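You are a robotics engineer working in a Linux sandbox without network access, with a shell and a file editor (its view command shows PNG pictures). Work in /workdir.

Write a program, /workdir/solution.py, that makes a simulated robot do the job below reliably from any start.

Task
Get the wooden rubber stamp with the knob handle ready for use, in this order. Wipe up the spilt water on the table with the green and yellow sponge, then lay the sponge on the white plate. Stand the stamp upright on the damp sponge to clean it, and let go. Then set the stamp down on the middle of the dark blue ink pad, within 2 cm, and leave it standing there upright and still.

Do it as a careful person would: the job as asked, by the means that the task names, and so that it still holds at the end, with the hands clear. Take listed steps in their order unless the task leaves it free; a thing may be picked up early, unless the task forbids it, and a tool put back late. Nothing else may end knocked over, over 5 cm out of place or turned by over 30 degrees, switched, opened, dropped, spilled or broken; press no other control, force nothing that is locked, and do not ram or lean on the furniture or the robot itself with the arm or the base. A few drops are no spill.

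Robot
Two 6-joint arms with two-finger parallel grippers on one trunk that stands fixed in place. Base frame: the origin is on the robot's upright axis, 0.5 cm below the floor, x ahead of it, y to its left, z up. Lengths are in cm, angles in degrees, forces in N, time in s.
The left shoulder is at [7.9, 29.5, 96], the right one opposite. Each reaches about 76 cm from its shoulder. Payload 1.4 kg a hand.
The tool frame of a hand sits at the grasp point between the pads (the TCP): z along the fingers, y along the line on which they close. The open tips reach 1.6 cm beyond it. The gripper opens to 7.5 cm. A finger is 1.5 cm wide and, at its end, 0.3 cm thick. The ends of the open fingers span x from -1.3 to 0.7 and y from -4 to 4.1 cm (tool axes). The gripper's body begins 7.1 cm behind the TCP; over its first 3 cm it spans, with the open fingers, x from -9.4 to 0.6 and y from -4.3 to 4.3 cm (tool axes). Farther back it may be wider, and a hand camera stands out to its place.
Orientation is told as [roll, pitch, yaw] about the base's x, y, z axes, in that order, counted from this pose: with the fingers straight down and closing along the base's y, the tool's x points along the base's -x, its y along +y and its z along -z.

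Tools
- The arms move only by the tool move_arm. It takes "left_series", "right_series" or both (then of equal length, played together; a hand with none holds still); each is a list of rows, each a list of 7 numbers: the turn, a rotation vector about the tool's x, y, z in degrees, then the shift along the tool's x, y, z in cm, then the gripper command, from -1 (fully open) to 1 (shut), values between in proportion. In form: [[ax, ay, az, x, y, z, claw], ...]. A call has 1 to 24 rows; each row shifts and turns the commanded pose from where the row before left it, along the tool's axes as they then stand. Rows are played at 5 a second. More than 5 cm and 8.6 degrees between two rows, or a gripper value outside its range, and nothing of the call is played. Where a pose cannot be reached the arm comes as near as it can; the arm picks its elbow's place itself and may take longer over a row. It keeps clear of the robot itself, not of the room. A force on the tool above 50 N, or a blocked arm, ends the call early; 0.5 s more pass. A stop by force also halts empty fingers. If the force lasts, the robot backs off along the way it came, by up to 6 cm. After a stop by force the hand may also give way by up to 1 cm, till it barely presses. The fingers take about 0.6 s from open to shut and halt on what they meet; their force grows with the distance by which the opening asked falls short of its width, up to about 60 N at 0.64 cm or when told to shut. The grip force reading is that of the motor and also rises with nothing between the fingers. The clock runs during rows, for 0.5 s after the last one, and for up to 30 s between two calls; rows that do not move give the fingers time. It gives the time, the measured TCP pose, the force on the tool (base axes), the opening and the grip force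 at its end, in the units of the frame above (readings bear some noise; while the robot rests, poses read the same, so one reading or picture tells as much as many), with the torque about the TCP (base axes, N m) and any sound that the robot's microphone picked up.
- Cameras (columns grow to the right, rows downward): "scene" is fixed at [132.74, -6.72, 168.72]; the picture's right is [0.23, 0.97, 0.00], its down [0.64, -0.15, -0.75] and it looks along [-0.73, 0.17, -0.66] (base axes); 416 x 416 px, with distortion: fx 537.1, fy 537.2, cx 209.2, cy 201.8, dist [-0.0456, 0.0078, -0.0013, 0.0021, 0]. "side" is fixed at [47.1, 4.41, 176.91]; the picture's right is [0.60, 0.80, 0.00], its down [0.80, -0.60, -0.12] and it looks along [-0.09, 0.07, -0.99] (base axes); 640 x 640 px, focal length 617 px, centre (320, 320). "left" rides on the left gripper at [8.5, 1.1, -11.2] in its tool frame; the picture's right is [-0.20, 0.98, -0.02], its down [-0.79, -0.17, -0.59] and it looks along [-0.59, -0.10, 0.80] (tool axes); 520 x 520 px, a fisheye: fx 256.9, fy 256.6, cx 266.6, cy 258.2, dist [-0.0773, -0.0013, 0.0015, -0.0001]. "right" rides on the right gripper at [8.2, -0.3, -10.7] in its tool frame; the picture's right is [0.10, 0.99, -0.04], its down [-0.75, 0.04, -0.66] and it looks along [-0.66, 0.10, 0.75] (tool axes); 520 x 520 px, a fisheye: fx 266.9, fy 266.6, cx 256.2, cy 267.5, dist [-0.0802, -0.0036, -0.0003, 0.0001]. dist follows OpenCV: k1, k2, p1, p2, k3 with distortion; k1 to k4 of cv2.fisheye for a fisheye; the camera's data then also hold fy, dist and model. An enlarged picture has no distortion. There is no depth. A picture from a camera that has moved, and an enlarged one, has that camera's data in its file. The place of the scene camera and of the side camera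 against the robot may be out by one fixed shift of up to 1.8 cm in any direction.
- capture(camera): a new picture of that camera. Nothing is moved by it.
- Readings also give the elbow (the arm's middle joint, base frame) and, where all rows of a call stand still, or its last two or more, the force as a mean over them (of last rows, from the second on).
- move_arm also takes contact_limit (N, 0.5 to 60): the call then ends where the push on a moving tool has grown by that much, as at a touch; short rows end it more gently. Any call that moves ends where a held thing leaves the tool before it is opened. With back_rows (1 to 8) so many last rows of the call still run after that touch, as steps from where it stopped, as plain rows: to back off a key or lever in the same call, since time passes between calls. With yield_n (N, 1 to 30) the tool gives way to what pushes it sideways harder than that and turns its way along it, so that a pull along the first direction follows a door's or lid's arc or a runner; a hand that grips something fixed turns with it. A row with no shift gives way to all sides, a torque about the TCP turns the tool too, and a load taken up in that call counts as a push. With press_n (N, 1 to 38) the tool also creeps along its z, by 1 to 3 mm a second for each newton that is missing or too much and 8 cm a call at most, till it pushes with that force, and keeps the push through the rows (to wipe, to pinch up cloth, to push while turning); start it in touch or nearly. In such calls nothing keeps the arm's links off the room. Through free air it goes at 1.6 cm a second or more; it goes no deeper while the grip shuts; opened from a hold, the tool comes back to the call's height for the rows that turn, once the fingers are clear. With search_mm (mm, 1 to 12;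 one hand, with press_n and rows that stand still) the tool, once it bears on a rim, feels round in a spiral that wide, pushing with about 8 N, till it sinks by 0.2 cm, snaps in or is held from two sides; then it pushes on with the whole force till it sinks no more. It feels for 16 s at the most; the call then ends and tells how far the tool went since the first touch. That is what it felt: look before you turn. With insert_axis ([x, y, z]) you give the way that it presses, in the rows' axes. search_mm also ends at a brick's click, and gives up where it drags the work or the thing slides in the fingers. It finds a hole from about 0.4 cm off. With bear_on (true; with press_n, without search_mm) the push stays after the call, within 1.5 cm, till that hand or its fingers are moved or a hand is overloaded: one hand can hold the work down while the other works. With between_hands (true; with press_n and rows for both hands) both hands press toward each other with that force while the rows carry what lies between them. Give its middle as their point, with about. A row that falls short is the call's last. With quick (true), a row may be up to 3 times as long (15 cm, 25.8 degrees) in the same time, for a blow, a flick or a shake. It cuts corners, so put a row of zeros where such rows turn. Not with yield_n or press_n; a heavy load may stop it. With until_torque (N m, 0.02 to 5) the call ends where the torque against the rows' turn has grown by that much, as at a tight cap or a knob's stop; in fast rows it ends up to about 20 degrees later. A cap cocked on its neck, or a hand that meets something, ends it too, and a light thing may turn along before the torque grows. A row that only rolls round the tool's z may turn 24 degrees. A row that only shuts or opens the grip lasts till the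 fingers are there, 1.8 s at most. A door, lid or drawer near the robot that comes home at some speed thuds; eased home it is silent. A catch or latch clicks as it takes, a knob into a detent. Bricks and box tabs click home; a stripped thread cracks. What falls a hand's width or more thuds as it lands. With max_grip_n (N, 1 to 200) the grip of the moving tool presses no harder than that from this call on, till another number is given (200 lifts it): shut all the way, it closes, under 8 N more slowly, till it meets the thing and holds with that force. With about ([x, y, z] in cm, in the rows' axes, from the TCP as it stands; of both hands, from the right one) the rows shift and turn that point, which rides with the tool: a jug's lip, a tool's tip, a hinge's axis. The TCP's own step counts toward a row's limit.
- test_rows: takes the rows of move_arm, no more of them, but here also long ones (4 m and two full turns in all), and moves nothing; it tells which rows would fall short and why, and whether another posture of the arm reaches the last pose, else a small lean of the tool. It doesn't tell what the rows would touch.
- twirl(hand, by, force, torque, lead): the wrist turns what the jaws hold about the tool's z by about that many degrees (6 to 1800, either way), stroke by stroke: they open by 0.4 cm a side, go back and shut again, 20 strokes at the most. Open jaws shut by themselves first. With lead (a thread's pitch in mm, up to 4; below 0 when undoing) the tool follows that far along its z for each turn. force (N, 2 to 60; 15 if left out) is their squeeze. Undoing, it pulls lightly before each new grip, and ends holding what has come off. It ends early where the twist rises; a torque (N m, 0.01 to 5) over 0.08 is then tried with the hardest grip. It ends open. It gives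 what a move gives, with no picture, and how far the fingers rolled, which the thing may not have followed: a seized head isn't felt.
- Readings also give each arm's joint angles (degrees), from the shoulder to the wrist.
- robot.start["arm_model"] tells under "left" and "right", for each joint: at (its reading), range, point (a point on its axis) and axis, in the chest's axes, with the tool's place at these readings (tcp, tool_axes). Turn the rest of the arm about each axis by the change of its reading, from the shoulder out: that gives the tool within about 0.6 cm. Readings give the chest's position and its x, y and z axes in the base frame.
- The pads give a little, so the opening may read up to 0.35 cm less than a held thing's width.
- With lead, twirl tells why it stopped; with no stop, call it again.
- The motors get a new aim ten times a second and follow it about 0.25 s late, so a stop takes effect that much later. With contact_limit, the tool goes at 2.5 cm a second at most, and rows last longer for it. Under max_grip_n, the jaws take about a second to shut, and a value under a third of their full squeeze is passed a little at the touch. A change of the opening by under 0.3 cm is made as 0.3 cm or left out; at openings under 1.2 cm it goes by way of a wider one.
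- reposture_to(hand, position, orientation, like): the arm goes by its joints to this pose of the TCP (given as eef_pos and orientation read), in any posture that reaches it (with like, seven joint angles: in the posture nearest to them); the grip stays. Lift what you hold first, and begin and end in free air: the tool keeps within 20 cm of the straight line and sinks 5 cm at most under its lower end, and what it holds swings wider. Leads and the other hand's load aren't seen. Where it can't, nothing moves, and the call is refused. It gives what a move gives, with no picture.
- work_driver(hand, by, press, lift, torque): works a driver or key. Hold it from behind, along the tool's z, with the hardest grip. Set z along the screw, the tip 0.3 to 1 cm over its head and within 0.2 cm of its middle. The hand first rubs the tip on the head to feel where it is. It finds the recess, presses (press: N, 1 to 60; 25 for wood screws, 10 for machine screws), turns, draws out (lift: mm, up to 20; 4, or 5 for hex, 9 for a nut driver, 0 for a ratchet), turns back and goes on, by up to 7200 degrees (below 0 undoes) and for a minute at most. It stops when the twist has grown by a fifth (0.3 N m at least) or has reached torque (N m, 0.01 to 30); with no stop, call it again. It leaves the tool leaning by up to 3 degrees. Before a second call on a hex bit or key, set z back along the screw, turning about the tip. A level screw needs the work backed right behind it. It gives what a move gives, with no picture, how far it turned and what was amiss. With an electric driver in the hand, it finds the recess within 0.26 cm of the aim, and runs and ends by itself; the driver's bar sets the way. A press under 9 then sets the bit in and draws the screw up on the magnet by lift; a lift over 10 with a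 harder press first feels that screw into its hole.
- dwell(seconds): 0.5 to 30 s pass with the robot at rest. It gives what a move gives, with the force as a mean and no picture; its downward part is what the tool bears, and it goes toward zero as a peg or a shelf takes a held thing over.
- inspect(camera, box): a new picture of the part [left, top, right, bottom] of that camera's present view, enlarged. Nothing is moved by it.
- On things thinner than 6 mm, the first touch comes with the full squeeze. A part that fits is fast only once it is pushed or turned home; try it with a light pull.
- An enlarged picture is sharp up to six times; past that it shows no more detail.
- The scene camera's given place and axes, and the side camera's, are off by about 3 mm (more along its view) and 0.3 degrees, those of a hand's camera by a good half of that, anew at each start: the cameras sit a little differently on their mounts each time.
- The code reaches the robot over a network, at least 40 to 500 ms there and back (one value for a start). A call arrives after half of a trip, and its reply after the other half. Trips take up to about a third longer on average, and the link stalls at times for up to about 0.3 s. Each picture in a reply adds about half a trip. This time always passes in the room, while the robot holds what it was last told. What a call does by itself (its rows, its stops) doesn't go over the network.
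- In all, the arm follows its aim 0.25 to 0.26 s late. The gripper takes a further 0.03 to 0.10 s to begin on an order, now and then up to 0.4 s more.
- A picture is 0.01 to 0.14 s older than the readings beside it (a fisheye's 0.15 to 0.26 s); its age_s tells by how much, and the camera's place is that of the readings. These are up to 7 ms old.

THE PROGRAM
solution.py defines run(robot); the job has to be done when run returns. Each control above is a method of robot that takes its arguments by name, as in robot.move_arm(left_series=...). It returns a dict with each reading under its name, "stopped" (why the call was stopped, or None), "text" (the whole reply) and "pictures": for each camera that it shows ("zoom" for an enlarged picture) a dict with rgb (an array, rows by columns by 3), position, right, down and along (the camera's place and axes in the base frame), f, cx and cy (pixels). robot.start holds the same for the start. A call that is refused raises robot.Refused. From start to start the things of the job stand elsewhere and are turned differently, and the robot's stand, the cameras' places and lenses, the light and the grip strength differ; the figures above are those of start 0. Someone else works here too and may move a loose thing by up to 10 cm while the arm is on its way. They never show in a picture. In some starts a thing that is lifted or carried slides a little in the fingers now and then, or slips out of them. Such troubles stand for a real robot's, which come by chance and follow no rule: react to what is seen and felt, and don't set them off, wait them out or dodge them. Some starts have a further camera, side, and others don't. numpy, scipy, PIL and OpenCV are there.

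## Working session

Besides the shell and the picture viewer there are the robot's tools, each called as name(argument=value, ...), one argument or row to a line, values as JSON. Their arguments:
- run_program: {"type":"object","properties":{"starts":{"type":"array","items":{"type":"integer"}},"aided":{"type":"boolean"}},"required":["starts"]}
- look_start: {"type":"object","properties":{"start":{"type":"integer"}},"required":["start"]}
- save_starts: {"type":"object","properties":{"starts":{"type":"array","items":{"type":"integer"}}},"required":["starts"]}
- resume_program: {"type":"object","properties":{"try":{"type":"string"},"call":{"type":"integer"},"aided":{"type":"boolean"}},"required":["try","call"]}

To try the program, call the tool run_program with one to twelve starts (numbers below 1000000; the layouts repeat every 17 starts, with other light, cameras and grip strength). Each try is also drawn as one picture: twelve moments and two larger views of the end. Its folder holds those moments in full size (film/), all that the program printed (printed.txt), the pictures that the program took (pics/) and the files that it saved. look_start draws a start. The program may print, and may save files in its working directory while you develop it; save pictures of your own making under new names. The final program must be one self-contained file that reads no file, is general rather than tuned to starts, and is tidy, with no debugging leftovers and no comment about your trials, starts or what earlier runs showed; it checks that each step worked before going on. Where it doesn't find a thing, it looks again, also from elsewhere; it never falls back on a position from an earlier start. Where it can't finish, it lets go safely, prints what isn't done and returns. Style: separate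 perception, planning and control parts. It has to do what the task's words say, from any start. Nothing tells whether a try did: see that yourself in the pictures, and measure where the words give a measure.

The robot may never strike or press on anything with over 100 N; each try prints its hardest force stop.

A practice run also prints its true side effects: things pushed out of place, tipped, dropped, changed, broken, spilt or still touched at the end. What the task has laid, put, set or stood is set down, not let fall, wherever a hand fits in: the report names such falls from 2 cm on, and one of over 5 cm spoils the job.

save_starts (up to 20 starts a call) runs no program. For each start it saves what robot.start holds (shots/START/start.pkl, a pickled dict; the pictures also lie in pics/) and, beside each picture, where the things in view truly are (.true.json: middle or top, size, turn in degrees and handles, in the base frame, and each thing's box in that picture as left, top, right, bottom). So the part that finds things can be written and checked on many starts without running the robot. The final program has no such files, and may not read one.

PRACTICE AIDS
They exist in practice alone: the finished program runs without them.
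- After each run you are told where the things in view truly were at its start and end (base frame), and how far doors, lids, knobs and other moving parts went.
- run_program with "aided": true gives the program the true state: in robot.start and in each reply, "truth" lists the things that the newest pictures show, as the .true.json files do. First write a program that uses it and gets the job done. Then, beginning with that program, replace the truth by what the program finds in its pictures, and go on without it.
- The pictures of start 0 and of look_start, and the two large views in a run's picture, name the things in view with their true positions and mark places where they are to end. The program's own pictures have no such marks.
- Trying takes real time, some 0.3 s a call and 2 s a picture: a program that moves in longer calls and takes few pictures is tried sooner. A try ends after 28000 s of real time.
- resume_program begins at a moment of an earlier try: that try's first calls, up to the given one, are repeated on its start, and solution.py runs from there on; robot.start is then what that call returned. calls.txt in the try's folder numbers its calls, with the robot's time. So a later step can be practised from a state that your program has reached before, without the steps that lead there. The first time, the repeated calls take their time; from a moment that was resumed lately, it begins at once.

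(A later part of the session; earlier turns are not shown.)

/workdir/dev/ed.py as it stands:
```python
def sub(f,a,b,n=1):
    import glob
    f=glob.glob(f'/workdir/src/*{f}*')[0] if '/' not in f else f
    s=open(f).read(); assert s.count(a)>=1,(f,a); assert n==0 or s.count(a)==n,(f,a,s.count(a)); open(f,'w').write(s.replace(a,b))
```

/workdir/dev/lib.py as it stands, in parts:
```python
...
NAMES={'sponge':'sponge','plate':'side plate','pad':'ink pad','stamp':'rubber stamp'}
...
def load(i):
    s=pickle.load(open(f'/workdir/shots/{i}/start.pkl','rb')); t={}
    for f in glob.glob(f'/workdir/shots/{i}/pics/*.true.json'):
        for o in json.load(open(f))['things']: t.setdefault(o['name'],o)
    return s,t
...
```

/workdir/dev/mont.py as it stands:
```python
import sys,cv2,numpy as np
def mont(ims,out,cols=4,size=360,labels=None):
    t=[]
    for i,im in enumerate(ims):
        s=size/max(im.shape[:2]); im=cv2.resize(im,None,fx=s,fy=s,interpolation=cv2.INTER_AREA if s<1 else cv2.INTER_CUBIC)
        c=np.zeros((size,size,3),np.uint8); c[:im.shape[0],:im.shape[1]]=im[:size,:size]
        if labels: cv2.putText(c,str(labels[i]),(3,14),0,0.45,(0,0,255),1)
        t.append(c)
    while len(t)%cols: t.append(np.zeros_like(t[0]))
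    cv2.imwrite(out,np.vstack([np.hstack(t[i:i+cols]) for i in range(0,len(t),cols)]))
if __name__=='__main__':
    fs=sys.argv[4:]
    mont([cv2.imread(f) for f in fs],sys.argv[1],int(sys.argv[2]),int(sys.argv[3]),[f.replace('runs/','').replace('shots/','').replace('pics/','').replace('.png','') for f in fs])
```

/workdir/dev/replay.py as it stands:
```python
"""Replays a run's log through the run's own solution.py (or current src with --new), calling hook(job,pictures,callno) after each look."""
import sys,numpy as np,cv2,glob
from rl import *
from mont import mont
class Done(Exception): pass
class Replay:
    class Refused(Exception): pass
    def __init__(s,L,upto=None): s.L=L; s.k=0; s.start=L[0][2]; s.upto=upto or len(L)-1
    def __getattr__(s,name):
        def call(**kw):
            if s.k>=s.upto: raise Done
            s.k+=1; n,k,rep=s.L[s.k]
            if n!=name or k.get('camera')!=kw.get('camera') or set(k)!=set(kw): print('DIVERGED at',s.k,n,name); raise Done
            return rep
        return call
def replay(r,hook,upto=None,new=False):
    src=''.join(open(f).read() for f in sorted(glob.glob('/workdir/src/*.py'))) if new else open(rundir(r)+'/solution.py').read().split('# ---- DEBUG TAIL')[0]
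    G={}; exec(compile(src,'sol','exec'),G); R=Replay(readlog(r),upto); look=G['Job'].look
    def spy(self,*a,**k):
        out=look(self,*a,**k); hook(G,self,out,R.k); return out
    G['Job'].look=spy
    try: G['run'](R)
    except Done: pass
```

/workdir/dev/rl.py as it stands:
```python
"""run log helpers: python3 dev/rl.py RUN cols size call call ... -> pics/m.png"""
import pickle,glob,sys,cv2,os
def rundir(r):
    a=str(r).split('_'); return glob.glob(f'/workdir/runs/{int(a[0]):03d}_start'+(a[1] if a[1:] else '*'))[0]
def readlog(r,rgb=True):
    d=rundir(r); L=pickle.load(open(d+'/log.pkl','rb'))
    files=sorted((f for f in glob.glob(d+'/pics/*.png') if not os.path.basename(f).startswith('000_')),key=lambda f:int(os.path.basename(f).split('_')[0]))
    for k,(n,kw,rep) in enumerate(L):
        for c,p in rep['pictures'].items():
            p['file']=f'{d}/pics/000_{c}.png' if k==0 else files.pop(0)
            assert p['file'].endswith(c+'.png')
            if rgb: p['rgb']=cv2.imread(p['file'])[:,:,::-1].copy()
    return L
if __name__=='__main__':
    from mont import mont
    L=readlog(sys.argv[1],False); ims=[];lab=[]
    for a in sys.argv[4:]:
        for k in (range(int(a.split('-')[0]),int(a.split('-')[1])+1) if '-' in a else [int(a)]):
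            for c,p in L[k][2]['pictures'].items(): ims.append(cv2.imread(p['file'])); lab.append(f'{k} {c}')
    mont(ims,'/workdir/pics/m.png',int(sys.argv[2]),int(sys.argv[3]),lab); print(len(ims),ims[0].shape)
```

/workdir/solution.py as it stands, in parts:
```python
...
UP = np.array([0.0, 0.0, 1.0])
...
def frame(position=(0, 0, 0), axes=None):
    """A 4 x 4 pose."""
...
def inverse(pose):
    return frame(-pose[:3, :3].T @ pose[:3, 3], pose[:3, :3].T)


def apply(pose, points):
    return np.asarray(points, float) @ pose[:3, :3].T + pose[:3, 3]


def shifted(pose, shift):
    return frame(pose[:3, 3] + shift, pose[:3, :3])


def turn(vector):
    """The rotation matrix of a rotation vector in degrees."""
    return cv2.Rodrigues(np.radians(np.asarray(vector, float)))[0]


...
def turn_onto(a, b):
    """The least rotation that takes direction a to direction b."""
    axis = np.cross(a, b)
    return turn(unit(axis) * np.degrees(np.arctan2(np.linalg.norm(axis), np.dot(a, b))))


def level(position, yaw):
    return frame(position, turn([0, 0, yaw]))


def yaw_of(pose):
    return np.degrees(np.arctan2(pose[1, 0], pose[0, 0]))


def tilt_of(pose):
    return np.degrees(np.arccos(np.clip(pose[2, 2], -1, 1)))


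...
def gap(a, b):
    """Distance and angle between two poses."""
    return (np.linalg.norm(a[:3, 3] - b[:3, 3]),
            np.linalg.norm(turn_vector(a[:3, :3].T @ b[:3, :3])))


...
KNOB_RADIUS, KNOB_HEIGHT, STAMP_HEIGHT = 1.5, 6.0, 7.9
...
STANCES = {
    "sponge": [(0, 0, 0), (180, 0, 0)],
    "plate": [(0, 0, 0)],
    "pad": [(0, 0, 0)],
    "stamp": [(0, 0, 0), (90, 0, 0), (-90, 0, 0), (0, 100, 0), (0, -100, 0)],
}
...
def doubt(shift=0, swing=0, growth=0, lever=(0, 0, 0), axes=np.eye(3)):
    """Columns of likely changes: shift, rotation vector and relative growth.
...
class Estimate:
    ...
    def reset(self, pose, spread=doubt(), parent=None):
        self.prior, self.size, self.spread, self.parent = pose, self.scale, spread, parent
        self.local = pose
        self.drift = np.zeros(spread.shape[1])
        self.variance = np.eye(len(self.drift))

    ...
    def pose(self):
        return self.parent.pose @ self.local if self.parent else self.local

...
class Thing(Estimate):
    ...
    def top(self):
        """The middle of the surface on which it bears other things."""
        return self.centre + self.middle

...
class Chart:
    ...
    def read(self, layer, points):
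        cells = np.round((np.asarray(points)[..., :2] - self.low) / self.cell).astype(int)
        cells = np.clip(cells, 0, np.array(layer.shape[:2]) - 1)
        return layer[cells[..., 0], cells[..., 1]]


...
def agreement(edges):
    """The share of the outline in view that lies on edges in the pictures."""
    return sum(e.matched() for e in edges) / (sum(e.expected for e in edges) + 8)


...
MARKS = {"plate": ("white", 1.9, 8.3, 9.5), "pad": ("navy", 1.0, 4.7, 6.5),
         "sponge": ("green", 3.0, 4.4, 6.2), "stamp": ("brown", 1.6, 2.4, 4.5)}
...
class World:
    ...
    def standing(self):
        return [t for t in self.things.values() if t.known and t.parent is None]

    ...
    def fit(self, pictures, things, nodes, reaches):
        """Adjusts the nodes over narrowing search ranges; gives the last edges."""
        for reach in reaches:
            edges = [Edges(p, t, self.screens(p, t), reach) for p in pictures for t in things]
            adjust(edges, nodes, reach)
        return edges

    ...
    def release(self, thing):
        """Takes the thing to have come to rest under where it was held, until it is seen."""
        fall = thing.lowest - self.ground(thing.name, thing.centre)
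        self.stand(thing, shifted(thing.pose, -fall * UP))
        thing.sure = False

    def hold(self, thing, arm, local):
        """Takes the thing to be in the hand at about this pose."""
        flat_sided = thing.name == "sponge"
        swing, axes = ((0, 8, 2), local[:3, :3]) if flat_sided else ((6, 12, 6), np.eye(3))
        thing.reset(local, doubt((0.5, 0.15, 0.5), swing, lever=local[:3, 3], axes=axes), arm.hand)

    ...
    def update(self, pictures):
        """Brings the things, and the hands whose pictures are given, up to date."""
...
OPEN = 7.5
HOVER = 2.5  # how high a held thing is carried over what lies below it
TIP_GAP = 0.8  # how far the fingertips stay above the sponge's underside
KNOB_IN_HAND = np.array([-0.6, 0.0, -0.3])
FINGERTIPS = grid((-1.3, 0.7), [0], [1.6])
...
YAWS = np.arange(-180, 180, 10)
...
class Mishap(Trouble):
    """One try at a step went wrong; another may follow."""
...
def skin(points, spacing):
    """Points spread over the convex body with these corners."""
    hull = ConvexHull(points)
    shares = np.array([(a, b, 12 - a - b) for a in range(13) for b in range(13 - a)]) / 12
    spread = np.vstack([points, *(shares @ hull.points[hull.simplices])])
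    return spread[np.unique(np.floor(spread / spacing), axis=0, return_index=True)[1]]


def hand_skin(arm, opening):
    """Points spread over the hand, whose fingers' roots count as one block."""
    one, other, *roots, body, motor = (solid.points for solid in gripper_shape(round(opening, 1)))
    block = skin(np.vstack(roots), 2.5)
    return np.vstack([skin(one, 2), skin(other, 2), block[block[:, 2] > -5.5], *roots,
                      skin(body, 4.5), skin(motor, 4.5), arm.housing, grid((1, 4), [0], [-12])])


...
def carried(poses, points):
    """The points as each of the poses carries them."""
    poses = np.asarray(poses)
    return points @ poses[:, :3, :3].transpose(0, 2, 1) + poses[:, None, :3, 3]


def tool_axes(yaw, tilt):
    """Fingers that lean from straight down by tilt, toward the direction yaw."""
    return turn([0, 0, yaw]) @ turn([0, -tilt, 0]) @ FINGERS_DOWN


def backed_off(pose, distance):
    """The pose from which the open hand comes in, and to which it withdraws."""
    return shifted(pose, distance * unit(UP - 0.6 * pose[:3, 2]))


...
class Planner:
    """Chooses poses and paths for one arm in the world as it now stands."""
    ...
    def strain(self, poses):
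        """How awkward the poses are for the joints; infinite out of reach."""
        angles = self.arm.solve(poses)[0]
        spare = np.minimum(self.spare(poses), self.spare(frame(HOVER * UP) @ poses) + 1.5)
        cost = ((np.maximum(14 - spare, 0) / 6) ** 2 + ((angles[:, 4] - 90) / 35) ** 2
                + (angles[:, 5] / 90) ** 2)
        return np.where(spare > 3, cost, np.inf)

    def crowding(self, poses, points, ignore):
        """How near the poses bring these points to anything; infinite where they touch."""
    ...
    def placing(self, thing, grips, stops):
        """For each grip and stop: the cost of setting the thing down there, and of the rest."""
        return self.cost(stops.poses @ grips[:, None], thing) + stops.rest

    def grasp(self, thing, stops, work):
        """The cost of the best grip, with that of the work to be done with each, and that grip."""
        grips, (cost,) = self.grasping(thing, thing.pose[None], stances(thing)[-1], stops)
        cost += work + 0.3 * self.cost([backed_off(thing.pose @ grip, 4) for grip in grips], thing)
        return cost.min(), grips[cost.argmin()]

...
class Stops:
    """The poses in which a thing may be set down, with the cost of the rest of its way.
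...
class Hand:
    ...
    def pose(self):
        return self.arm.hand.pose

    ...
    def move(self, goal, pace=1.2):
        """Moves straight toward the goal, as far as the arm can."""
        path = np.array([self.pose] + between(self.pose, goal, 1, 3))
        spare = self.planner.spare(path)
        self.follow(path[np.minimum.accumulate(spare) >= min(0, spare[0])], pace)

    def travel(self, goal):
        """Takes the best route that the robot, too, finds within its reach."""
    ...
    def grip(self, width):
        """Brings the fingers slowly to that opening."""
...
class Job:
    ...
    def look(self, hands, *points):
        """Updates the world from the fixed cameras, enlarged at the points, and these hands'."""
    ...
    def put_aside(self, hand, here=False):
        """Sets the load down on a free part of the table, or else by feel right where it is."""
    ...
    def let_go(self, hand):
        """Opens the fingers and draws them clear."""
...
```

View /workdir/pics/m.png

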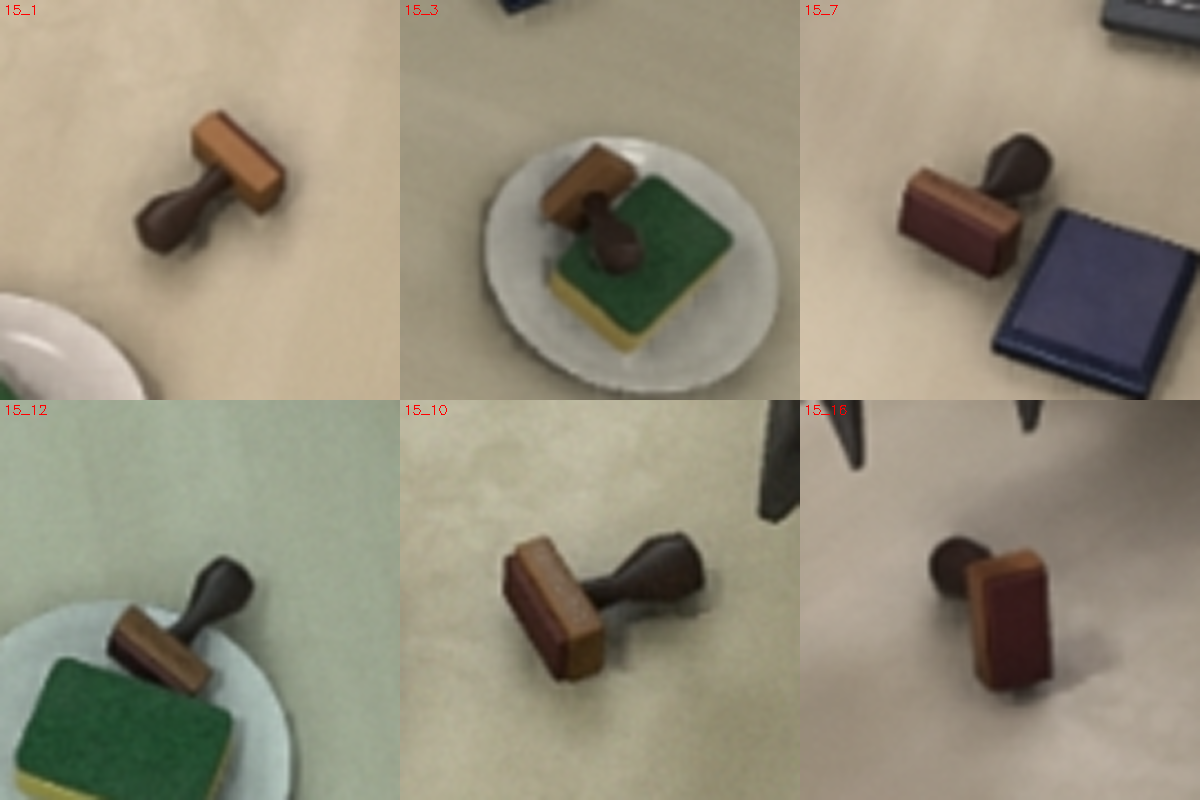

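```bash
cd /workdir && cp -r src /tmp/src_before_fallen && cd dev && python3 - <<'E'
from ed import sub
sub('shapes','(0, 100, 0), (0, -100, 0)','(0, 105, 0), (0, -105, 0)')
sub('pictures','''    def rests_on(self, point, radius):''','''    @property
    def fallen(self):
        return self.name == "stamp" and tilt_of(self.pose) > 35

    def settled(self, pose, ground):
        """The stable pose, on level ground at that height, that is nearest to this one."""
        ups = [pose[:3, :3] @ turn(stance)[2] for stance in STANCES[self.name]]
        axes = turn_onto(max(ups, key=lambda up: up[2]), UP) @ pose[:3, :3]
        place = apply(pose, self.middle) - axes @ self.middle
        return frame([*place[:2], ground - (self.points @ axes[2]).min()], axes)

    def rests_on(self, point, radius):''')
sub('pictures','''        self.whole = self.expected = 0
''','''        self.expected = 0
''')
sub('pictures','''            self.whole += len(marks)
''','')
sub('world','''    def ground(self, name, point):
        """The height of what lies under a thing of this name at that point."""
        height = self.table
        for other in self.standing():
            if list(MARKS).index(other.name) < list(MARKS).index(name) and name != "pad":
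                x, y, _ = abs(apply(inverse(other.pose), [*point[:2], other.place[2]]))
                half = other.points.max(0)
                if np.hypot(x, y) < half[0] if other.name == "plate" else (
                        x < half[0] and y < half[1]):
                    height = max(height, other.top[2])
        return height

    def stand(self, thing, pose):
        """Takes the thing to be resting at about this pose."""
        ground = self.ground(thing.name, pose[:3, 3])
        flat = level([*apply(pose, thing.middle)[:2], ground], yaw_of(pose))
        lean = 2 if thing.name == "sponge" else 8
        if thing.name in ("sponge", "stamp") and (tilt_of(pose) > 4 or pose[2, 3] > ground + 0.5):
            thing.reset(pose, doubt((1, 1, 0.3), (lean, lean, 15)))
''','''    def ground(self, name, points):
        """The height of the highest surface under these points of a thing of that name."""
        height = self.table
        for other in self.standing():
            if other.name in BEARERS[name]:
                local = ((points - other.centre) * [1, 1, 0]) @ other.pose[:3, :2]
                norm = 2 if other.name == "plate" else np.inf
                if np.linalg.norm(local / other.points.max(0)[:2], norm, -1).min() < 1:
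                    height = max(height, other.top[2])
        return height

    def stand(self, thing, pose):
        """Takes the thing to be resting at about this pose. On the bare table it can't lean."""
        ground = self.ground(thing.name, pose[:3, 3])
        flat = thing.settled(pose, ground)
        lean = 2 if thing.name == "sponge" else 8
        rise, slant = gap(pose, flat)
        propped = self.ground(thing.name, apply(pose, thing.points)) > self.table
        if propped and (rise > 0.5 or slant > 4 or tilt_of(pose) > 35):
            thing.reset(pose, doubt((1, 1, 0.3), (lean, lean, 15)))
''')
sub('world','''         "sponge": ("green", 3.0, 4.4, 6.2), "stamp": ("brown", 1.6, 2.4, 4.5)}
''','''         "sponge": ("green", 3.0, 4.4, 6.2), "stamp": ("brown", 1.6, 2.4, 4.5)}

# What each thing may rest on, besides the table.
BEARERS = {"plate": (), "pad": (), "sponge": ("plate", "pad"), "stamp": ("plate", "pad", "sponge")}
''')
sub('world','''        for swing in (0, 15, -15, 30, -30, 50, -50, 70, -70, 90, -90):
            self.hold(thing, arm, frame(axes=turn([0, swing, 0])) @ former)
''','''        swings = (0, 15, -15, 30, -30, 50, -50, 70, -70, 90, -90)
        for swing, slide in product(swings, (0, 1.3, 2.6) if thing.name == "stamp" else (0, 1.3)):
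            change = frame(-slide * arm.hand.pose[2, :3], turn([0, swing, 0]))
            self.hold(thing, arm, change @ former)
''')
sub('world','''                trials.append((agreement(edges) - 0.002 * gap(thing.local, former)[1], thing.local))
''','''                surprise = np.dot(gap(thing.local, former), (0.015, 0.0015))
                trials.append((agreement(edges) - surprise, thing.local))
''')
sub('world','''        edges = self.fit(pictures, things, [table] + cameras + things, (1.5, 1.0, 0.5, 0.3, 0.2))
''','''        self.fit(pictures, things, [table] + cameras + things, (1.5, 1.0, 0.5, 0.3, 0.2))
''')
sub('world','''            node.reset(node.pose)
        return edges
''','''            node.reset(node.pose)
''')
# planning
sub('planning','''OPEN = 7.5
''','''OPEN, NARROW = 7.5, 4.8  # the narrow opening fits round a fallen stamp between other things
''')
sub('planning','''    if thing.name == "stamp" and tilt_of(thing.pose) > 35:
''','''    if thing.fallen:
''')
sub('planning','''    axis = stance[:3, 2]
    if thing.name == "sponge":
        choices = product((0, 180), (-12, 0, 10, 20, 28, 35, 40, 45))
    elif axis[2] > 0.99:
        choices = product(YAWS, (0, 10, 20, 30, 38, 45, 50, 55, 60, 65))
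    else:
        heading = np.degrees(np.arctan2(axis[1], axis[0]))
        choices = product((heading, heading + 180), range(-45, 46, 5))
    grips, dislike = [], []
    for yaw, tilt in choices:
        axes = tool_axes(yaw, tilt)
        reach = -(FINGERTIPS @ axes[2]).min()
        if thing.name == "sponge":
            place = (TIP_GAP + reach) * UP
            dislike.append(((tilt - 8) / 25) ** 2)
        else:
            place = apply(stance, UP * KNOB_HEIGHT) - axes @ KNOB_IN_HAND
            place[2] = max(place[2], 0.3 + reach)
            dislike.append(((np.degrees(np.arccos(-axes[:, 2] @ axis)) - 15) / 30) ** 2)
        grips.append(inverse(stance) @ frame(place, axes))
''','''    axis, knob = stance[:3, 2], apply(stance, UP * KNOB_HEIGHT)
    if thing.name == "sponge":
        choices = product((0, 180), (-12, 0, 10, 20, 28, 35, 40, 45), [0])
    elif axis[2] > 0.99:
        choices = product(YAWS, (0, 10, 20, 30, 38, 45, 50, 55, 60, 65), [0])
    else:
        headings = np.degrees(np.arctan2(axis[1], axis[0])) + np.array([0, 20, -20, 40, -40])
        choices = product([*headings, *headings + 180], range(-30, 51, 10), (0.8, 1.4))
    grips, dislike = [], []
    for yaw, tilt, shallowness in choices:
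        axes = tool_axes(yaw, tilt)
        reach = -(FINGERTIPS @ axes[2]).min()
        if thing.name == "sponge":
            place = (TIP_GAP + reach) * UP
            dislike.append(((tilt - 8) / 25) ** 2)
        else:
            place = knob - axes @ KNOB_IN_HAND
            place[2] = max(place[2], knob[2] - 2 + shallowness + reach)
            slant = np.degrees(np.arccos(np.clip(-axes[:, 2] @ axis, -1, 1)))
            askew = axes[:, 1] @ axis
            dislike.append(((slant - 15) / 30) ** 2 + 20 * askew ** 2 + 5 * shallowness)
        grips.append(inverse(stance) @ frame(place, axes))
''')
sub('planning','''        self.open_hand = hand_skin(arm, OPEN)
''','''        self.open_hand = hand_skin(arm, OPEN)
        self.narrow_hand = hand_skin(arm, NARROW - 0.8)  # its fingers may brush what lies beside
''')
sub('planning','''    def cost(self, poses, ignore):
        """The cost of working with the hand in each of the poses."""
        poses = np.asarray(poses)
        distinct, back = np.unique(poses.reshape(-1, 16).round(4) + 0.0, axis=0, return_inverse=True)
        distinct = distinct.reshape(-1, 4, 4)
        cost = self.strain(distinct)
        body = self.open_hand[self.open_hand[:, 2] < -3]
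        height = carried(distinct, body)[..., 2].min(1) - self.world.table
''','''    def cost(self, poses, thing):
        """The cost of handling the thing with the tool in each of the poses."""
        poses, hand = np.round(poses, 4) + 0.0, self.narrow_hand if thing and thing.fallen else self.open_hand
        distinct, back = np.unique(poses.reshape(-1, 4, 4), axis=0, return_inverse=True)
        cost = self.strain(distinct)
        height = carried(distinct, hand[hand[:, 2] < -3])[..., 2].min(1) - self.world.table
''')
sub('planning','''        poses, hand = np.round(poses, 4) + 0.0, self.narrow_hand if thing and thing.fallen else self.open_hand
''','''        poses = np.round(poses, 4)
        hand = self.narrow_hand if thing and thing.fallen else self.open_hand
''')
sub('planning','self.crowding(distinct[fine], self.open_hand, ignore)','self.crowding(distinct[fine], hand, thing)')
sub('planning','''def lookout(arm''','''def droop(load):
    """How much lower than thought a load may hang, if the pictures don't show how it is held."""
    return 0 if load.sure else 3.5


def lookout(arm''')
sub('planning','''            points = np.vstack([points, apply(load.local, skin(load.points, 2))])
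''','''            hanging = shifted(load.local, -droop(load) * start[2, :3])
            points = np.vstack([points, apply(hanging, skin(load.points, 2))])
''')
# control
sub('control','''        self.look([hand], hand.load.centre)
''','''        self.look([hand], hand.load.centre)
        if not hand.load.sure:
            raise Mishap(f"I can't see how the {hand.load.name} sits in the fingers")
''')
sub('control','''        for distance, tolerance in ((2.8, 0.25), (1.2, 0.35), (0, 0.22)):
''','''        if thing.fallen:
            hand.grip(NARROW)
        for distance, tolerance in ((2.8, 0.25), (1.2, 0.35), (0, 0.22)):
''')
sub('control','''            lack = self.world.ground(thing.name, thing.centre) + HOVER - thing.lowest
''','''            ground = self.world.ground(thing.name, apply(thing.pose, thing.points))
            lack = ground + HOVER + droop(thing) - thing.lowest
''')
sub('control','''        hand.travel(shifted(goal @ grip, HOVER * UP))
''','''        hand.travel(shifted(goal @ grip, (HOVER + droop(thing)) * UP))
''')
sub('control','''        if hand.width < OPEN:
            hand.grip(OPEN)
        if hand.load:
            self.world.release(hand.load)
        if hand.pose[2, 3] < self.world.table + 16:
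            hand.move(backed_off(hand.pose, 7))
''','''        if hand.load:
            hand.grip(OPEN)
            self.world.release(hand.load)
        if hand.pose[2, 3] < self.world.table + 16:
            hand.move(backed_off(hand.pose, 7))
        if hand.width < OPEN:
            hand.grip(OPEN)
''')
sub('control','''                self.let_go(hand)
        self.look(self.hands)
''','''                self.let_go(hand)
        self.look(self.hands, *(hand.load.centre for hand in self.hands if hand.load))
        for hand in self.hands:
            if hand.load and not hand.load.sure:
                self.put_aside(hand)
''')
E
cat > t24.py <<'E'
"""take the state of a logged run just before look K; run the NEW update on looks K.. and plan"""
import sys,numpy as np,io,contextlib,copy,glob,time
from replay import *
import lib
from multiprocessing import Pool
np.set_printoptions(precision=2,suppress=True,linewidth=200)
def f(a):
    r,*ks=a.split(':'); ks=list(map(int,ks)); out=[]
    src=open(rundir(r)+'/solution.py').read()
    G={}; exec(compile(src,'sol','exec'),G); L=readlog(r); R=Replay(L,max(ks)); upd=G['World'].update
    def spy(W,pics):
        if R.k in ks:
            W.cover={}; W2,P2=copy.deepcopy((W,pics)); W2.__class__=lib.World
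            for a in W2.arms.values(): a.__class__=lib.Arm
            for a in W2.things.values(): a.__class__=lib.Thing
            for p in P2: p.__class__=lib.Picture
            t0=time.time(); W2.update(P2); t1=time.time(); s=f'{r} {R.k} cpu {t1-t0:.1f}'
            for n in ('sponge','stamp'):
                t=W2.things[n]; o=S.truth.get(lib.NAMES[n],{'centre':0}); E=W2.fit(P2,[t],[],(.3,))
                s+=f" | {n}{'*'*bool(t.parent)} {t.sure} {lib.agreement(E):.2f} {t.centre-o['centre']-(W2.things['pad'].centre-S.truth['ink pad']['centre'] if S.truth else 0)} tilt {lib.tilt_of(t.pose):.0f}/{o.get('tilt')}"
            if not t.parent:
                PL=[lib.Planner(W2,a) for a in W2.arms.values()]; st=lib.Stops(PL,t,W2.things['pad'])
                for p in PL:
                    c,g=p.grasp(t,st,0); T=t.pose@g; s+=f' | {p.arm.side} {c:.1f} T{180-lib.tilt_of(T):.0f} askew {np.degrees(np.arcsin(g[2,1])):.0f} knob {lib.apply(lib.inverse(g),[0,0,6])} stop {p.placing(t,g[None],st).argmin()//36}'
                s+=f' cpu {time.time()-t1:.0f}'
            out.append(s)
        upd(W,pics)
    G['World'].update=spy; buf=io.StringIO()
    with contextlib.redirect_stdout(buf):
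        S=G['_Spy'](R)
        try: G['_run'](S)
        except Done: pass
    return out+[l for l in buf.getvalue().splitlines() if 'DIVERGED' in l]
if __name__=='__main__':
    for o in Pool(2).imap(f,sys.argv[1:]): print(*o,sep='\n')
E
python3 t24.py 15_1:167:173 15_3:144:155 15_7:310:317 15_12:215:221 15_14:191 15_10:254:276 15_16:206:235
```

```text
15_1 167 cpu 1.1 | sponge True 0.80 [ 0.18  0.24 -0.18] tilt 0/None | stamp True 0.94 [0.15 0.02 0.  ] tilt 90/90 | left 31.5 T30 askew 0 knob [-0.05 -0.    0.65] stop 3 | right 20.6 T30 askew -0 knob [-0.05  0.    0.65] stop 3 cpu 4
15_1 173 cpu 0.9 | sponge True 0.78 [ 0.19  0.25 -0.14] tilt 1/None | stamp True 0.89 [0.17 0.03 0.  ] tilt 90/90 | left 31.6 T30 askew -20 knob [-0.05 -0.    0.65] stop 3 | right 20.6 T30 askew -0 knob [-0.05  0.    0.65] stop 3 cpu 4
15_3 144 cpu 3.1 | sponge True 0.83 [-0.08 -0.09 -0.  ] tilt 0/None | stamp True 0.80 [-0.19 -0.1   0.08] tilt 71/72 | left 40.9 T50 askew -37 knob [0.64 0.   0.74] stop 3 | right 18.4 T50 askew -0 knob [0.64 0.   0.74] stop 2 cpu 5
15_3 155 cpu 0.5 | sponge True 0.79 [-0.1  -0.12  0.02] tilt 1/None | stamp True 0.80 [-0.3  -0.28  0.29] tilt 72/72 | left 41.5 T50 askew -38 knob [0.64 0.   0.74] stop 3 | right 17.7 T10 askew -0 knob [-0.84  0.    1.07] stop 0 cpu 5
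15_7 310 cpu 1.3 | sponge True 0.91 [-0.01 -0.04 -0.06] tilt 1/None | stamp True 0.91 [ 0.05 -0.09 -0.  ] tilt 90/90 | left 19.8 T40 askew 0 knob [ 0.1  -0.    0.54] stop 0 | right 50.3 T40 askew 40 knob [0.49 0.   1.  ] stop 3 cpu 4
15_7 317 cpu 0.8 | sponge True 0.81 [-0.   -0.02 -0.05] tilt 1/None | stamp True 0.90 [ 0.07 -0.06 -0.  ] tilt 90/90 | left 20.4 T40 askew -0 knob [0.1  0.   0.54] stop 0 | right 50.4 T40 askew 40 knob [ 0.49 -0.    1.  ] stop 3 cpu 4
15_12 215 cpu 2.2 | sponge True 0.89 [-0.08 -0.07  0.08] tilt 0/None | stamp True 0.86 [-0.05 -0.03  0.05] tilt 85/87 | left 18.0 T40 askew 20 knob [0.1  0.   0.54] stop 0 | right 34.2 T40 askew 20 knob [0.1  0.   0.54] stop 3 cpu 4
15_12 221 cpu 0.3 | sponge True 0.86 [-0.1  -0.05 -0.02] tilt 0/None | stamp True 0.94 [-0.02 -0.04  0.04] tilt 85/87 | left 18.4 T40 askew 20 knob [0.1  0.   0.54] stop 0 | right 34.3 T40 askew 20 knob [0.1  0.   0.54] stop 3 cpu 4
15_14 191 cpu 0.9 | sponge True 0.72 [-0.16 -0.1  -0.02] tilt 1/None | stamp* True 0.86 [-0.15 -0.1   0.06] tilt 1/1
15_10 254 cpu 1.1 | sponge True 0.90 [-0.12  0.11 -0.04] tilt 1/None | stamp True 0.86 [-0.03  0.13  0.  ] tilt 90/90 | left 11.4 T40 askew -0 knob [0.1  0.   0.54] stop 0 | right 32.9 T30 askew 20 knob [-0.05  0.    0.65] stop 3 cpu 4
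15_10 276 cpu 0.4 | sponge True 0.82 [-0.11  0.14  0.  ] tilt 1/None | stamp* True 0.94 [-0.14  0.21 -0.1 ] tilt 88/89
15_16 206 cpu 1.5 | sponge True 0.96 [ 0.01  0.06 -0.12] tilt 1/None | stamp True 0.95 [-0.09 -0.05 -0.05] tilt 105/105 | left 15.1 T50 askew 0 knob [0.18 0.   0.35] stop 0 | right 17.2 T50 askew 0 knob [0.18 0.   0.35] stop 2 cpu 3
15_16 235 cpu 0.6 | sponge True 0.80 [-0.03  0.03 -0.22] tilt 0/None | stamp* True 0.96 [-0.08  0.   -0.1 ] tilt 104/103
```

```bash
cd /workdir && cat build.sh && wc -l src/* && cat src/00_head.py src/10_geometry.py src/12_shapes.py src/13_kinematics.py
```

```text
#!/bin/sh
# ./build.sh [debug]
cd /workdir
cat src/*.py > solution.py
if [ "$1" = debug ]; then cat dev/debug_tail.py >> solution.py; fi
if [ "$1" = drop ]; then sed s/^_DROPTEST=False/_DROPTEST=True/ dev/debug_tail.py >> solution.py; fi
python3 -m py_compile solution.py && rm -rf __pycache__
   19 src/00_head.py
   78 src/10_geometry.py
  113 src/12_shapes.py
   73 src/13_kinematics.py
  330 src/14_pictures.py
  442 src/16_world.py
  341 src/30_planning.py
  488 src/40_control.py
 1884 total
"""Wipe up the water, lay the sponge on the plate, clean the stamp on it and ink it.

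Lengths are in cm and angles in degrees. Poses are 4 x 4 matrices in the base frame.

Perception finds the things by colour and fits their outlines in all cameras at once, which
also tells where the hand truly is. Planning picks hands, grasps and paths that are within
reach and clear. Control carries them out, looking again before and after every step.
"""

from contextlib import suppress
from functools import lru_cache
from itertools import product

import cv2
import numpy as np
from scipy.spatial import ConvexHull
from scipy.spatial.transform import Rotation


# ----------------------------------------------------------------------------
# Geometry
# ----------------------------------------------------------------------------

UP = np.array([0.0, 0.0, 1.0])


def unit(v):
    return v / np.maximum(np.linalg.norm(v, axis=-1, keepdims=True), 1e-12)


def frame(position=(0, 0, 0), axes=None):
    """A 4 x 4 pose."""
    pose = np.eye(4)
    pose[:3, 3] = position
    if axes is not None:
        pose[:3, :3] = axes
    return pose


def inverse(pose):
    return frame(-pose[:3, :3].T @ pose[:3, 3], pose[:3, :3].T)


def apply(pose, points):
    return np.asarray(points, float) @ pose[:3, :3].T + pose[:3, 3]


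def shifted(pose, shift):
    return frame(pose[:3, 3] + shift, pose[:3, :3])


def turn(vector):
    """The rotation matrix of a rotation vector in degrees."""
    return cv2.Rodrigues(np.radians(np.asarray(vector, float)))[0]


def turn_vector(axes):
    return Rotation.from_matrix(axes).as_rotvec(degrees=True)


def turn_onto(a, b):
    """The least rotation that takes direction a to direction b."""
    axis = np.cross(a, b)
    return turn(unit(axis) * np.degrees(np.arctan2(np.linalg.norm(axis), np.dot(a, b))))


def level(position, yaw):
    return frame(position, turn([0, 0, yaw]))


def yaw_of(pose):
    return np.degrees(np.arctan2(pose[1, 0], pose[0, 0]))


def tilt_of(pose):
    return np.degrees(np.arccos(np.clip(pose[2, 2], -1, 1)))


def wrap(angle, period=360.0):
    return (angle + period / 2) % period - period / 2


def gap(a, b):
    """Distance and angle between two poses."""
    return (np.linalg.norm(a[:3, 3] - b[:3, 3]),
            np.linalg.norm(turn_vector(a[:3, :3].T @ b[:3, :3])))


def between(a, b, step=3.0, angle=6.0):
    """Poses on the straight way from a (left out) to b."""
    distance, swing = gap(a, b)
    count = max(1, int(np.ceil(max(distance / step, swing / angle))))
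    vector = turn_vector(a[:3, :3].T @ b[:3, :3])
    return [frame(a[:3, 3] + s * (b[:3, 3] - a[:3, 3]), a[:3, :3] @ turn(s * vector))
            for s in np.arange(1, count + 1) / count]


class Solid:
    """A convex body."""

    def __init__(self, *rings, colour=None):
        hull = ConvexHull(np.vstack(rings))
        self.points = hull.points[hull.vertices]
        self.faces = np.unique(hull.equations.round(5), axis=0)
        self.colour = colour

    def distance(self, points):
        """A lower bound on the points' distance from the body; below 0 inside."""
        return (points @ self.faces[:, :3].T + self.faces[:, 3]).max(-1)

    def hides(self, eye, points, margin):
        """Which of the points the body, grown by margin, hides from the eye."""
        start = self.faces[:, :3] @ eye + self.faces[:, 3] - margin
        slope = (points - eye) @ self.faces[:, :3].T + 1e-9
        crossing = -start / slope
        enters = np.where(slope < 0, crossing, 0).max(1)
        leaves = np.where(slope > 0, crossing, 1).min(1)
        return enters < leaves

    def outline(self, eye, spacing):
        """Points along the outline seen from the eye, with its direction at each."""
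        along = unit(self.points.mean(0) - eye)
        rays = (self.points - eye) @ turn_onto(along, UP).T
        flat = rays[:, :2] / rays[:, 2:]
        corners = self.points[cv2.convexHull(np.float32(1e3 * flat), returnPoints=False)[:, 0]]
        sides = np.roll(corners, -1, 0) - corners
        ends = np.r_[0, np.cumsum(np.linalg.norm(sides, axis=1))]
        marks = np.arange(spacing / 2, ends[-1], spacing)
        side = np.searchsorted(ends, marks) - 1
        direction = unit(sides[side])
        return corners[side] + direction * (marks - ends[side])[:, None], direction


def ring(radius, z, count=16):
    angles = np.arange(count) * 2 * np.pi / count
    return np.column_stack([radius * np.cos(angles), radius * np.sin(angles), np.full(count, z)])


def rounded(length, width, radius, z):
    """The rim of a rectangle with round corners."""
    arc = ring(radius, z, 12)[:4] + [length / 2 - radius, width / 2 - radius, 0]
    return np.vstack([arc * [a, b, 1] for a, b in product((1, -1), repeat=2)])


def grid(xs, ys, zs):
    return np.array(list(product(xs, ys, zs)), float)


# ----------------------------------------------------------------------------
# Shapes. A thing's frame sits in the middle of its underside, x along its length.
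# ----------------------------------------------------------------------------

SPONGE_SIZE = np.array([9.5, 6.5, 3.2])
PAD_HEIGHT = 1.4
PLATE_RADIUS, PLATE_HEIGHT, PLATE_WELL = 8.6, 1.95, 0.6
KNOB_RADIUS, KNOB_HEIGHT, STAMP_HEIGHT = 1.5, 6.0, 7.9
TABLE_HEIGHT = 76.0  # nominal; it is measured at each start

SHAPES = {
    "sponge": [
        Solid(rounded(9.5, 6.5, 0.9, 2.45), rounded(9.5, 6.5, 0.9, 3.0),
              rounded(9.2, 6.2, 0.8, 3.2), colour="green"),
        Solid(rounded(9.2, 6.2, 0.8, 0), rounded(9.5, 6.5, 0.9, 0.2),
              rounded(9.5, 6.5, 0.9, 2.45), colour="yellow")],
    "plate": [
        Solid(ring(5, 0), ring(PLATE_RADIUS, PLATE_HEIGHT - 0.1, 72), colour="white")],
    "pad": [
        Solid(rounded(9.5, 6.5, 0.2, 0), rounded(10, 7, 0.3, 0.3), rounded(10, 7, 0.3, 0.8),
              rounded(8.8, 5.8, 0.1, PAD_HEIGHT), colour="navy")],
    "stamp": [
        Solid(rounded(5, 2.6, 0.05, 0), rounded(5.4, 3, 0.15, 0.55), rounded(5.4, 3, 0.15, 2.05),
              colour="brown"),
        Solid(ring(0.8, 2.2), ring(0.6, 4.1), colour="dark"),
        Solid(ring(0.6, 4.1), ring(KNOB_RADIUS, KNOB_HEIGHT), ring(1.3, 7.4),
              [[0, 0, STAMP_HEIGHT]], colour="dark")],
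}

# The ways in which a thing can lie, as a turn from its proper stance, which comes first.
STANCES = {
    "sponge": [(0, 0, 0), (180, 0, 0)],
    "plate": [(0, 0, 0)],
    "pad": [(0, 0, 0)],
    "stamp": [(0, 0, 0), (90, 0, 0), (-90, 0, 0), (0, 105, 0), (0, -105, 0)],
}

SHELF = np.array([[-10, -43, 79.5], [15, 43, 85.0]])  # the robot's plate that carries the arms
HAND_BOXES = [((-1.5, -4.5, -4), (1, 4.5, 1.6)), ((-9.6, -7.3, -11), (1, 7.3, -3.5)),
              ((0, -2, -14), (11, 2, -9.5))]  # fingers, body and camera, in the tool frame
TRUNK = [Solid(grid(*SHELF.T)), Solid(grid((-9, -2), (-3.5, 3.5), (85, 150)))]


@lru_cache(None)
def gripper_shape(opening):
    """The fingers' ends, their roots, the body and the motor, in the tool frame."""
    h = opening / 2
    knuckle = grid((-6, 0.6), (h, h + 2), [-3.5])
    end = np.vstack([grid((-0.9, 0.6), (h, h + 0.35), [1.6]), knuckle])
    root = np.vstack([grid((-9.4, 0.6), (h, h + 3.5), (-4.7, -7)), knuckle])
    return [Solid(end), Solid(end * [1, -1, 1]), Solid(root), Solid(root * [1, -1, 1]),
            Solid(grid((-9.6, 0.6), (-4.5, 4.5), (-5.7, -10.5))),
            Solid(grid((-7.6, -1.2), (-3.2, 3.2), (-10, -21)))]


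def link_shape(a, b, radius):
    """A prism round the line from a to b."""
    way = unit(b - a)
    rim = ring(radius, 0, 8) @ turn_onto(UP, way).T
    return Solid(rim + a - 0.7 * radius * way, rim + b + 0.7 * radius * way)


def angle_about(axis, a, b):
    """Signed angles from a to b about axis, for stacks of vectors."""
    return np.degrees(np.arctan2(np.sum(axis * np.cross(a, b), -1), np.sum(a * b, -1)))


class Kinematics:
    """An arm with an upright first joint, three parallel ones and a two-joint wrist."""

    JOINTS = [0, 1, 3, 4, 5, 6]

    def __init__(self, model, chest):
        self.at = np.array(model["at"])[self.JOINTS]
        self.limits = np.array(model["range"])[self.JOINTS]
        self.limits[0] = (-82, 82)  # farther round, the forearm would meet the trunk
        self.points = apply(chest, np.array(model["point"])[self.JOINTS])
        self.axes = unit(np.array(model["axis"])[self.JOINTS] @ chest[:3, :3].T)
        self.twists = np.zeros((6, 4, 4))
        self.twists[:, :3, :3] = np.cross(np.eye(3), self.axes[:, None])
        self.twists[:, :3, 3] = np.cross(self.points, self.axes)
        attitude = Rotation.from_matrix(np.transpose(model["tool_axes"])).as_matrix()
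        self.tool = chest @ frame(model["tcp"], attitude)
        self.base = self.points[0]
        crossing = self.points[5] + self.axes[5] * (
            (self.points[4] - self.points[5]) @ self.axes[5])
        self.crossing = apply(inverse(self.tool), crossing)
        self.outward = np.cross(self.axes[1], UP)
        plane = np.column_stack([self.outward, UP]) @ [1, 1j]
        self.links = np.diff((np.vstack([self.points[:4], crossing]) - self.base) @ plane)

    def forward(self, angles):
        """The tool's pose, and the joints' places and axes, for a set of angles or a stack."""
        moved, places, axes = np.eye(4), [], []
        changes = np.radians(angles - self.at).T[..., None, None]
        for point, axis, twist, change in zip(self.points, self.axes, self.twists, changes):
            moved = moved @ (np.eye(4) + np.sin(change) * twist
                             + (1 - np.cos(change)) * (twist @ twist))
            places.append(moved[..., :3, :3] @ point + moved[..., :3, 3])
            axes.append(moved[..., :3, :3] @ axis)
        return moved @ self.tool, np.array(places), np.array(axes)

    def solve(self, poses, offsets):
        """Joint readings for a stack of poses, and the degrees left to the nearest limit."""
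        spin = poses[:, :3, :3] @ self.tool[:3, :3].T
        crossing = poses[:, :3, 3] + poses[:, :3, :3] @ self.crossing - self.base
        outward = unit(crossing * [1, 1, 0])
        pitch_axis = np.cross(UP, outward)
        roll_axis = spin @ self.axes[5]
        side = np.sign(np.cross(self.axes[1], self.axes[5]) @ self.axes[4])
        yaw_axis = side * unit(np.cross(pitch_axis, roll_axis))
        pitch = wrap(angle_about(pitch_axis, outward, yaw_axis)
                     - angle_about(self.axes[1], self.outward, self.axes[4]))
        root, upper, fore, hand = self.links
        wrist = (np.sum(crossing * outward, 1) + 1j * crossing[:, 2]
                 - root - hand * np.exp(-1j * np.radians(pitch)))
        cosine = (abs(wrist) ** 2 - abs(upper) ** 2 - abs(fore) ** 2) / (2 * abs(upper * fore))
        bend = np.exp(-1j * np.arccos(np.clip(cosine, -1, 1)))
        shoulder = -np.angle(wrist / (abs(upper) + abs(fore) * bend) / upper, deg=True)
        elbow = -np.angle(bend * upper / fore, deg=True)
        angles = self.at - offsets + np.column_stack([
            angle_about(self.axes[0], self.outward, outward),
            shoulder,
            elbow,
            pitch - shoulder - elbow,
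            angle_about(yaw_axis, pitch_axis, roll_axis)
            - angle_about(self.axes[4], self.axes[1], self.axes[5]),
            angle_about(roll_axis, yaw_axis, spin @ self.axes[4])])
        middle = self.limits.mean(1)
        angles = middle + wrap(angles - middle)
        spare = np.minimum(angles - self.limits[:, 0], self.limits[:, 1] - angles).min(1)
        straight = np.where(cosine < 1, -np.angle(bend, deg=True), 100 * (1 - cosine))
        return angles, np.minimum(spare, (straight - 20) / 2)
```

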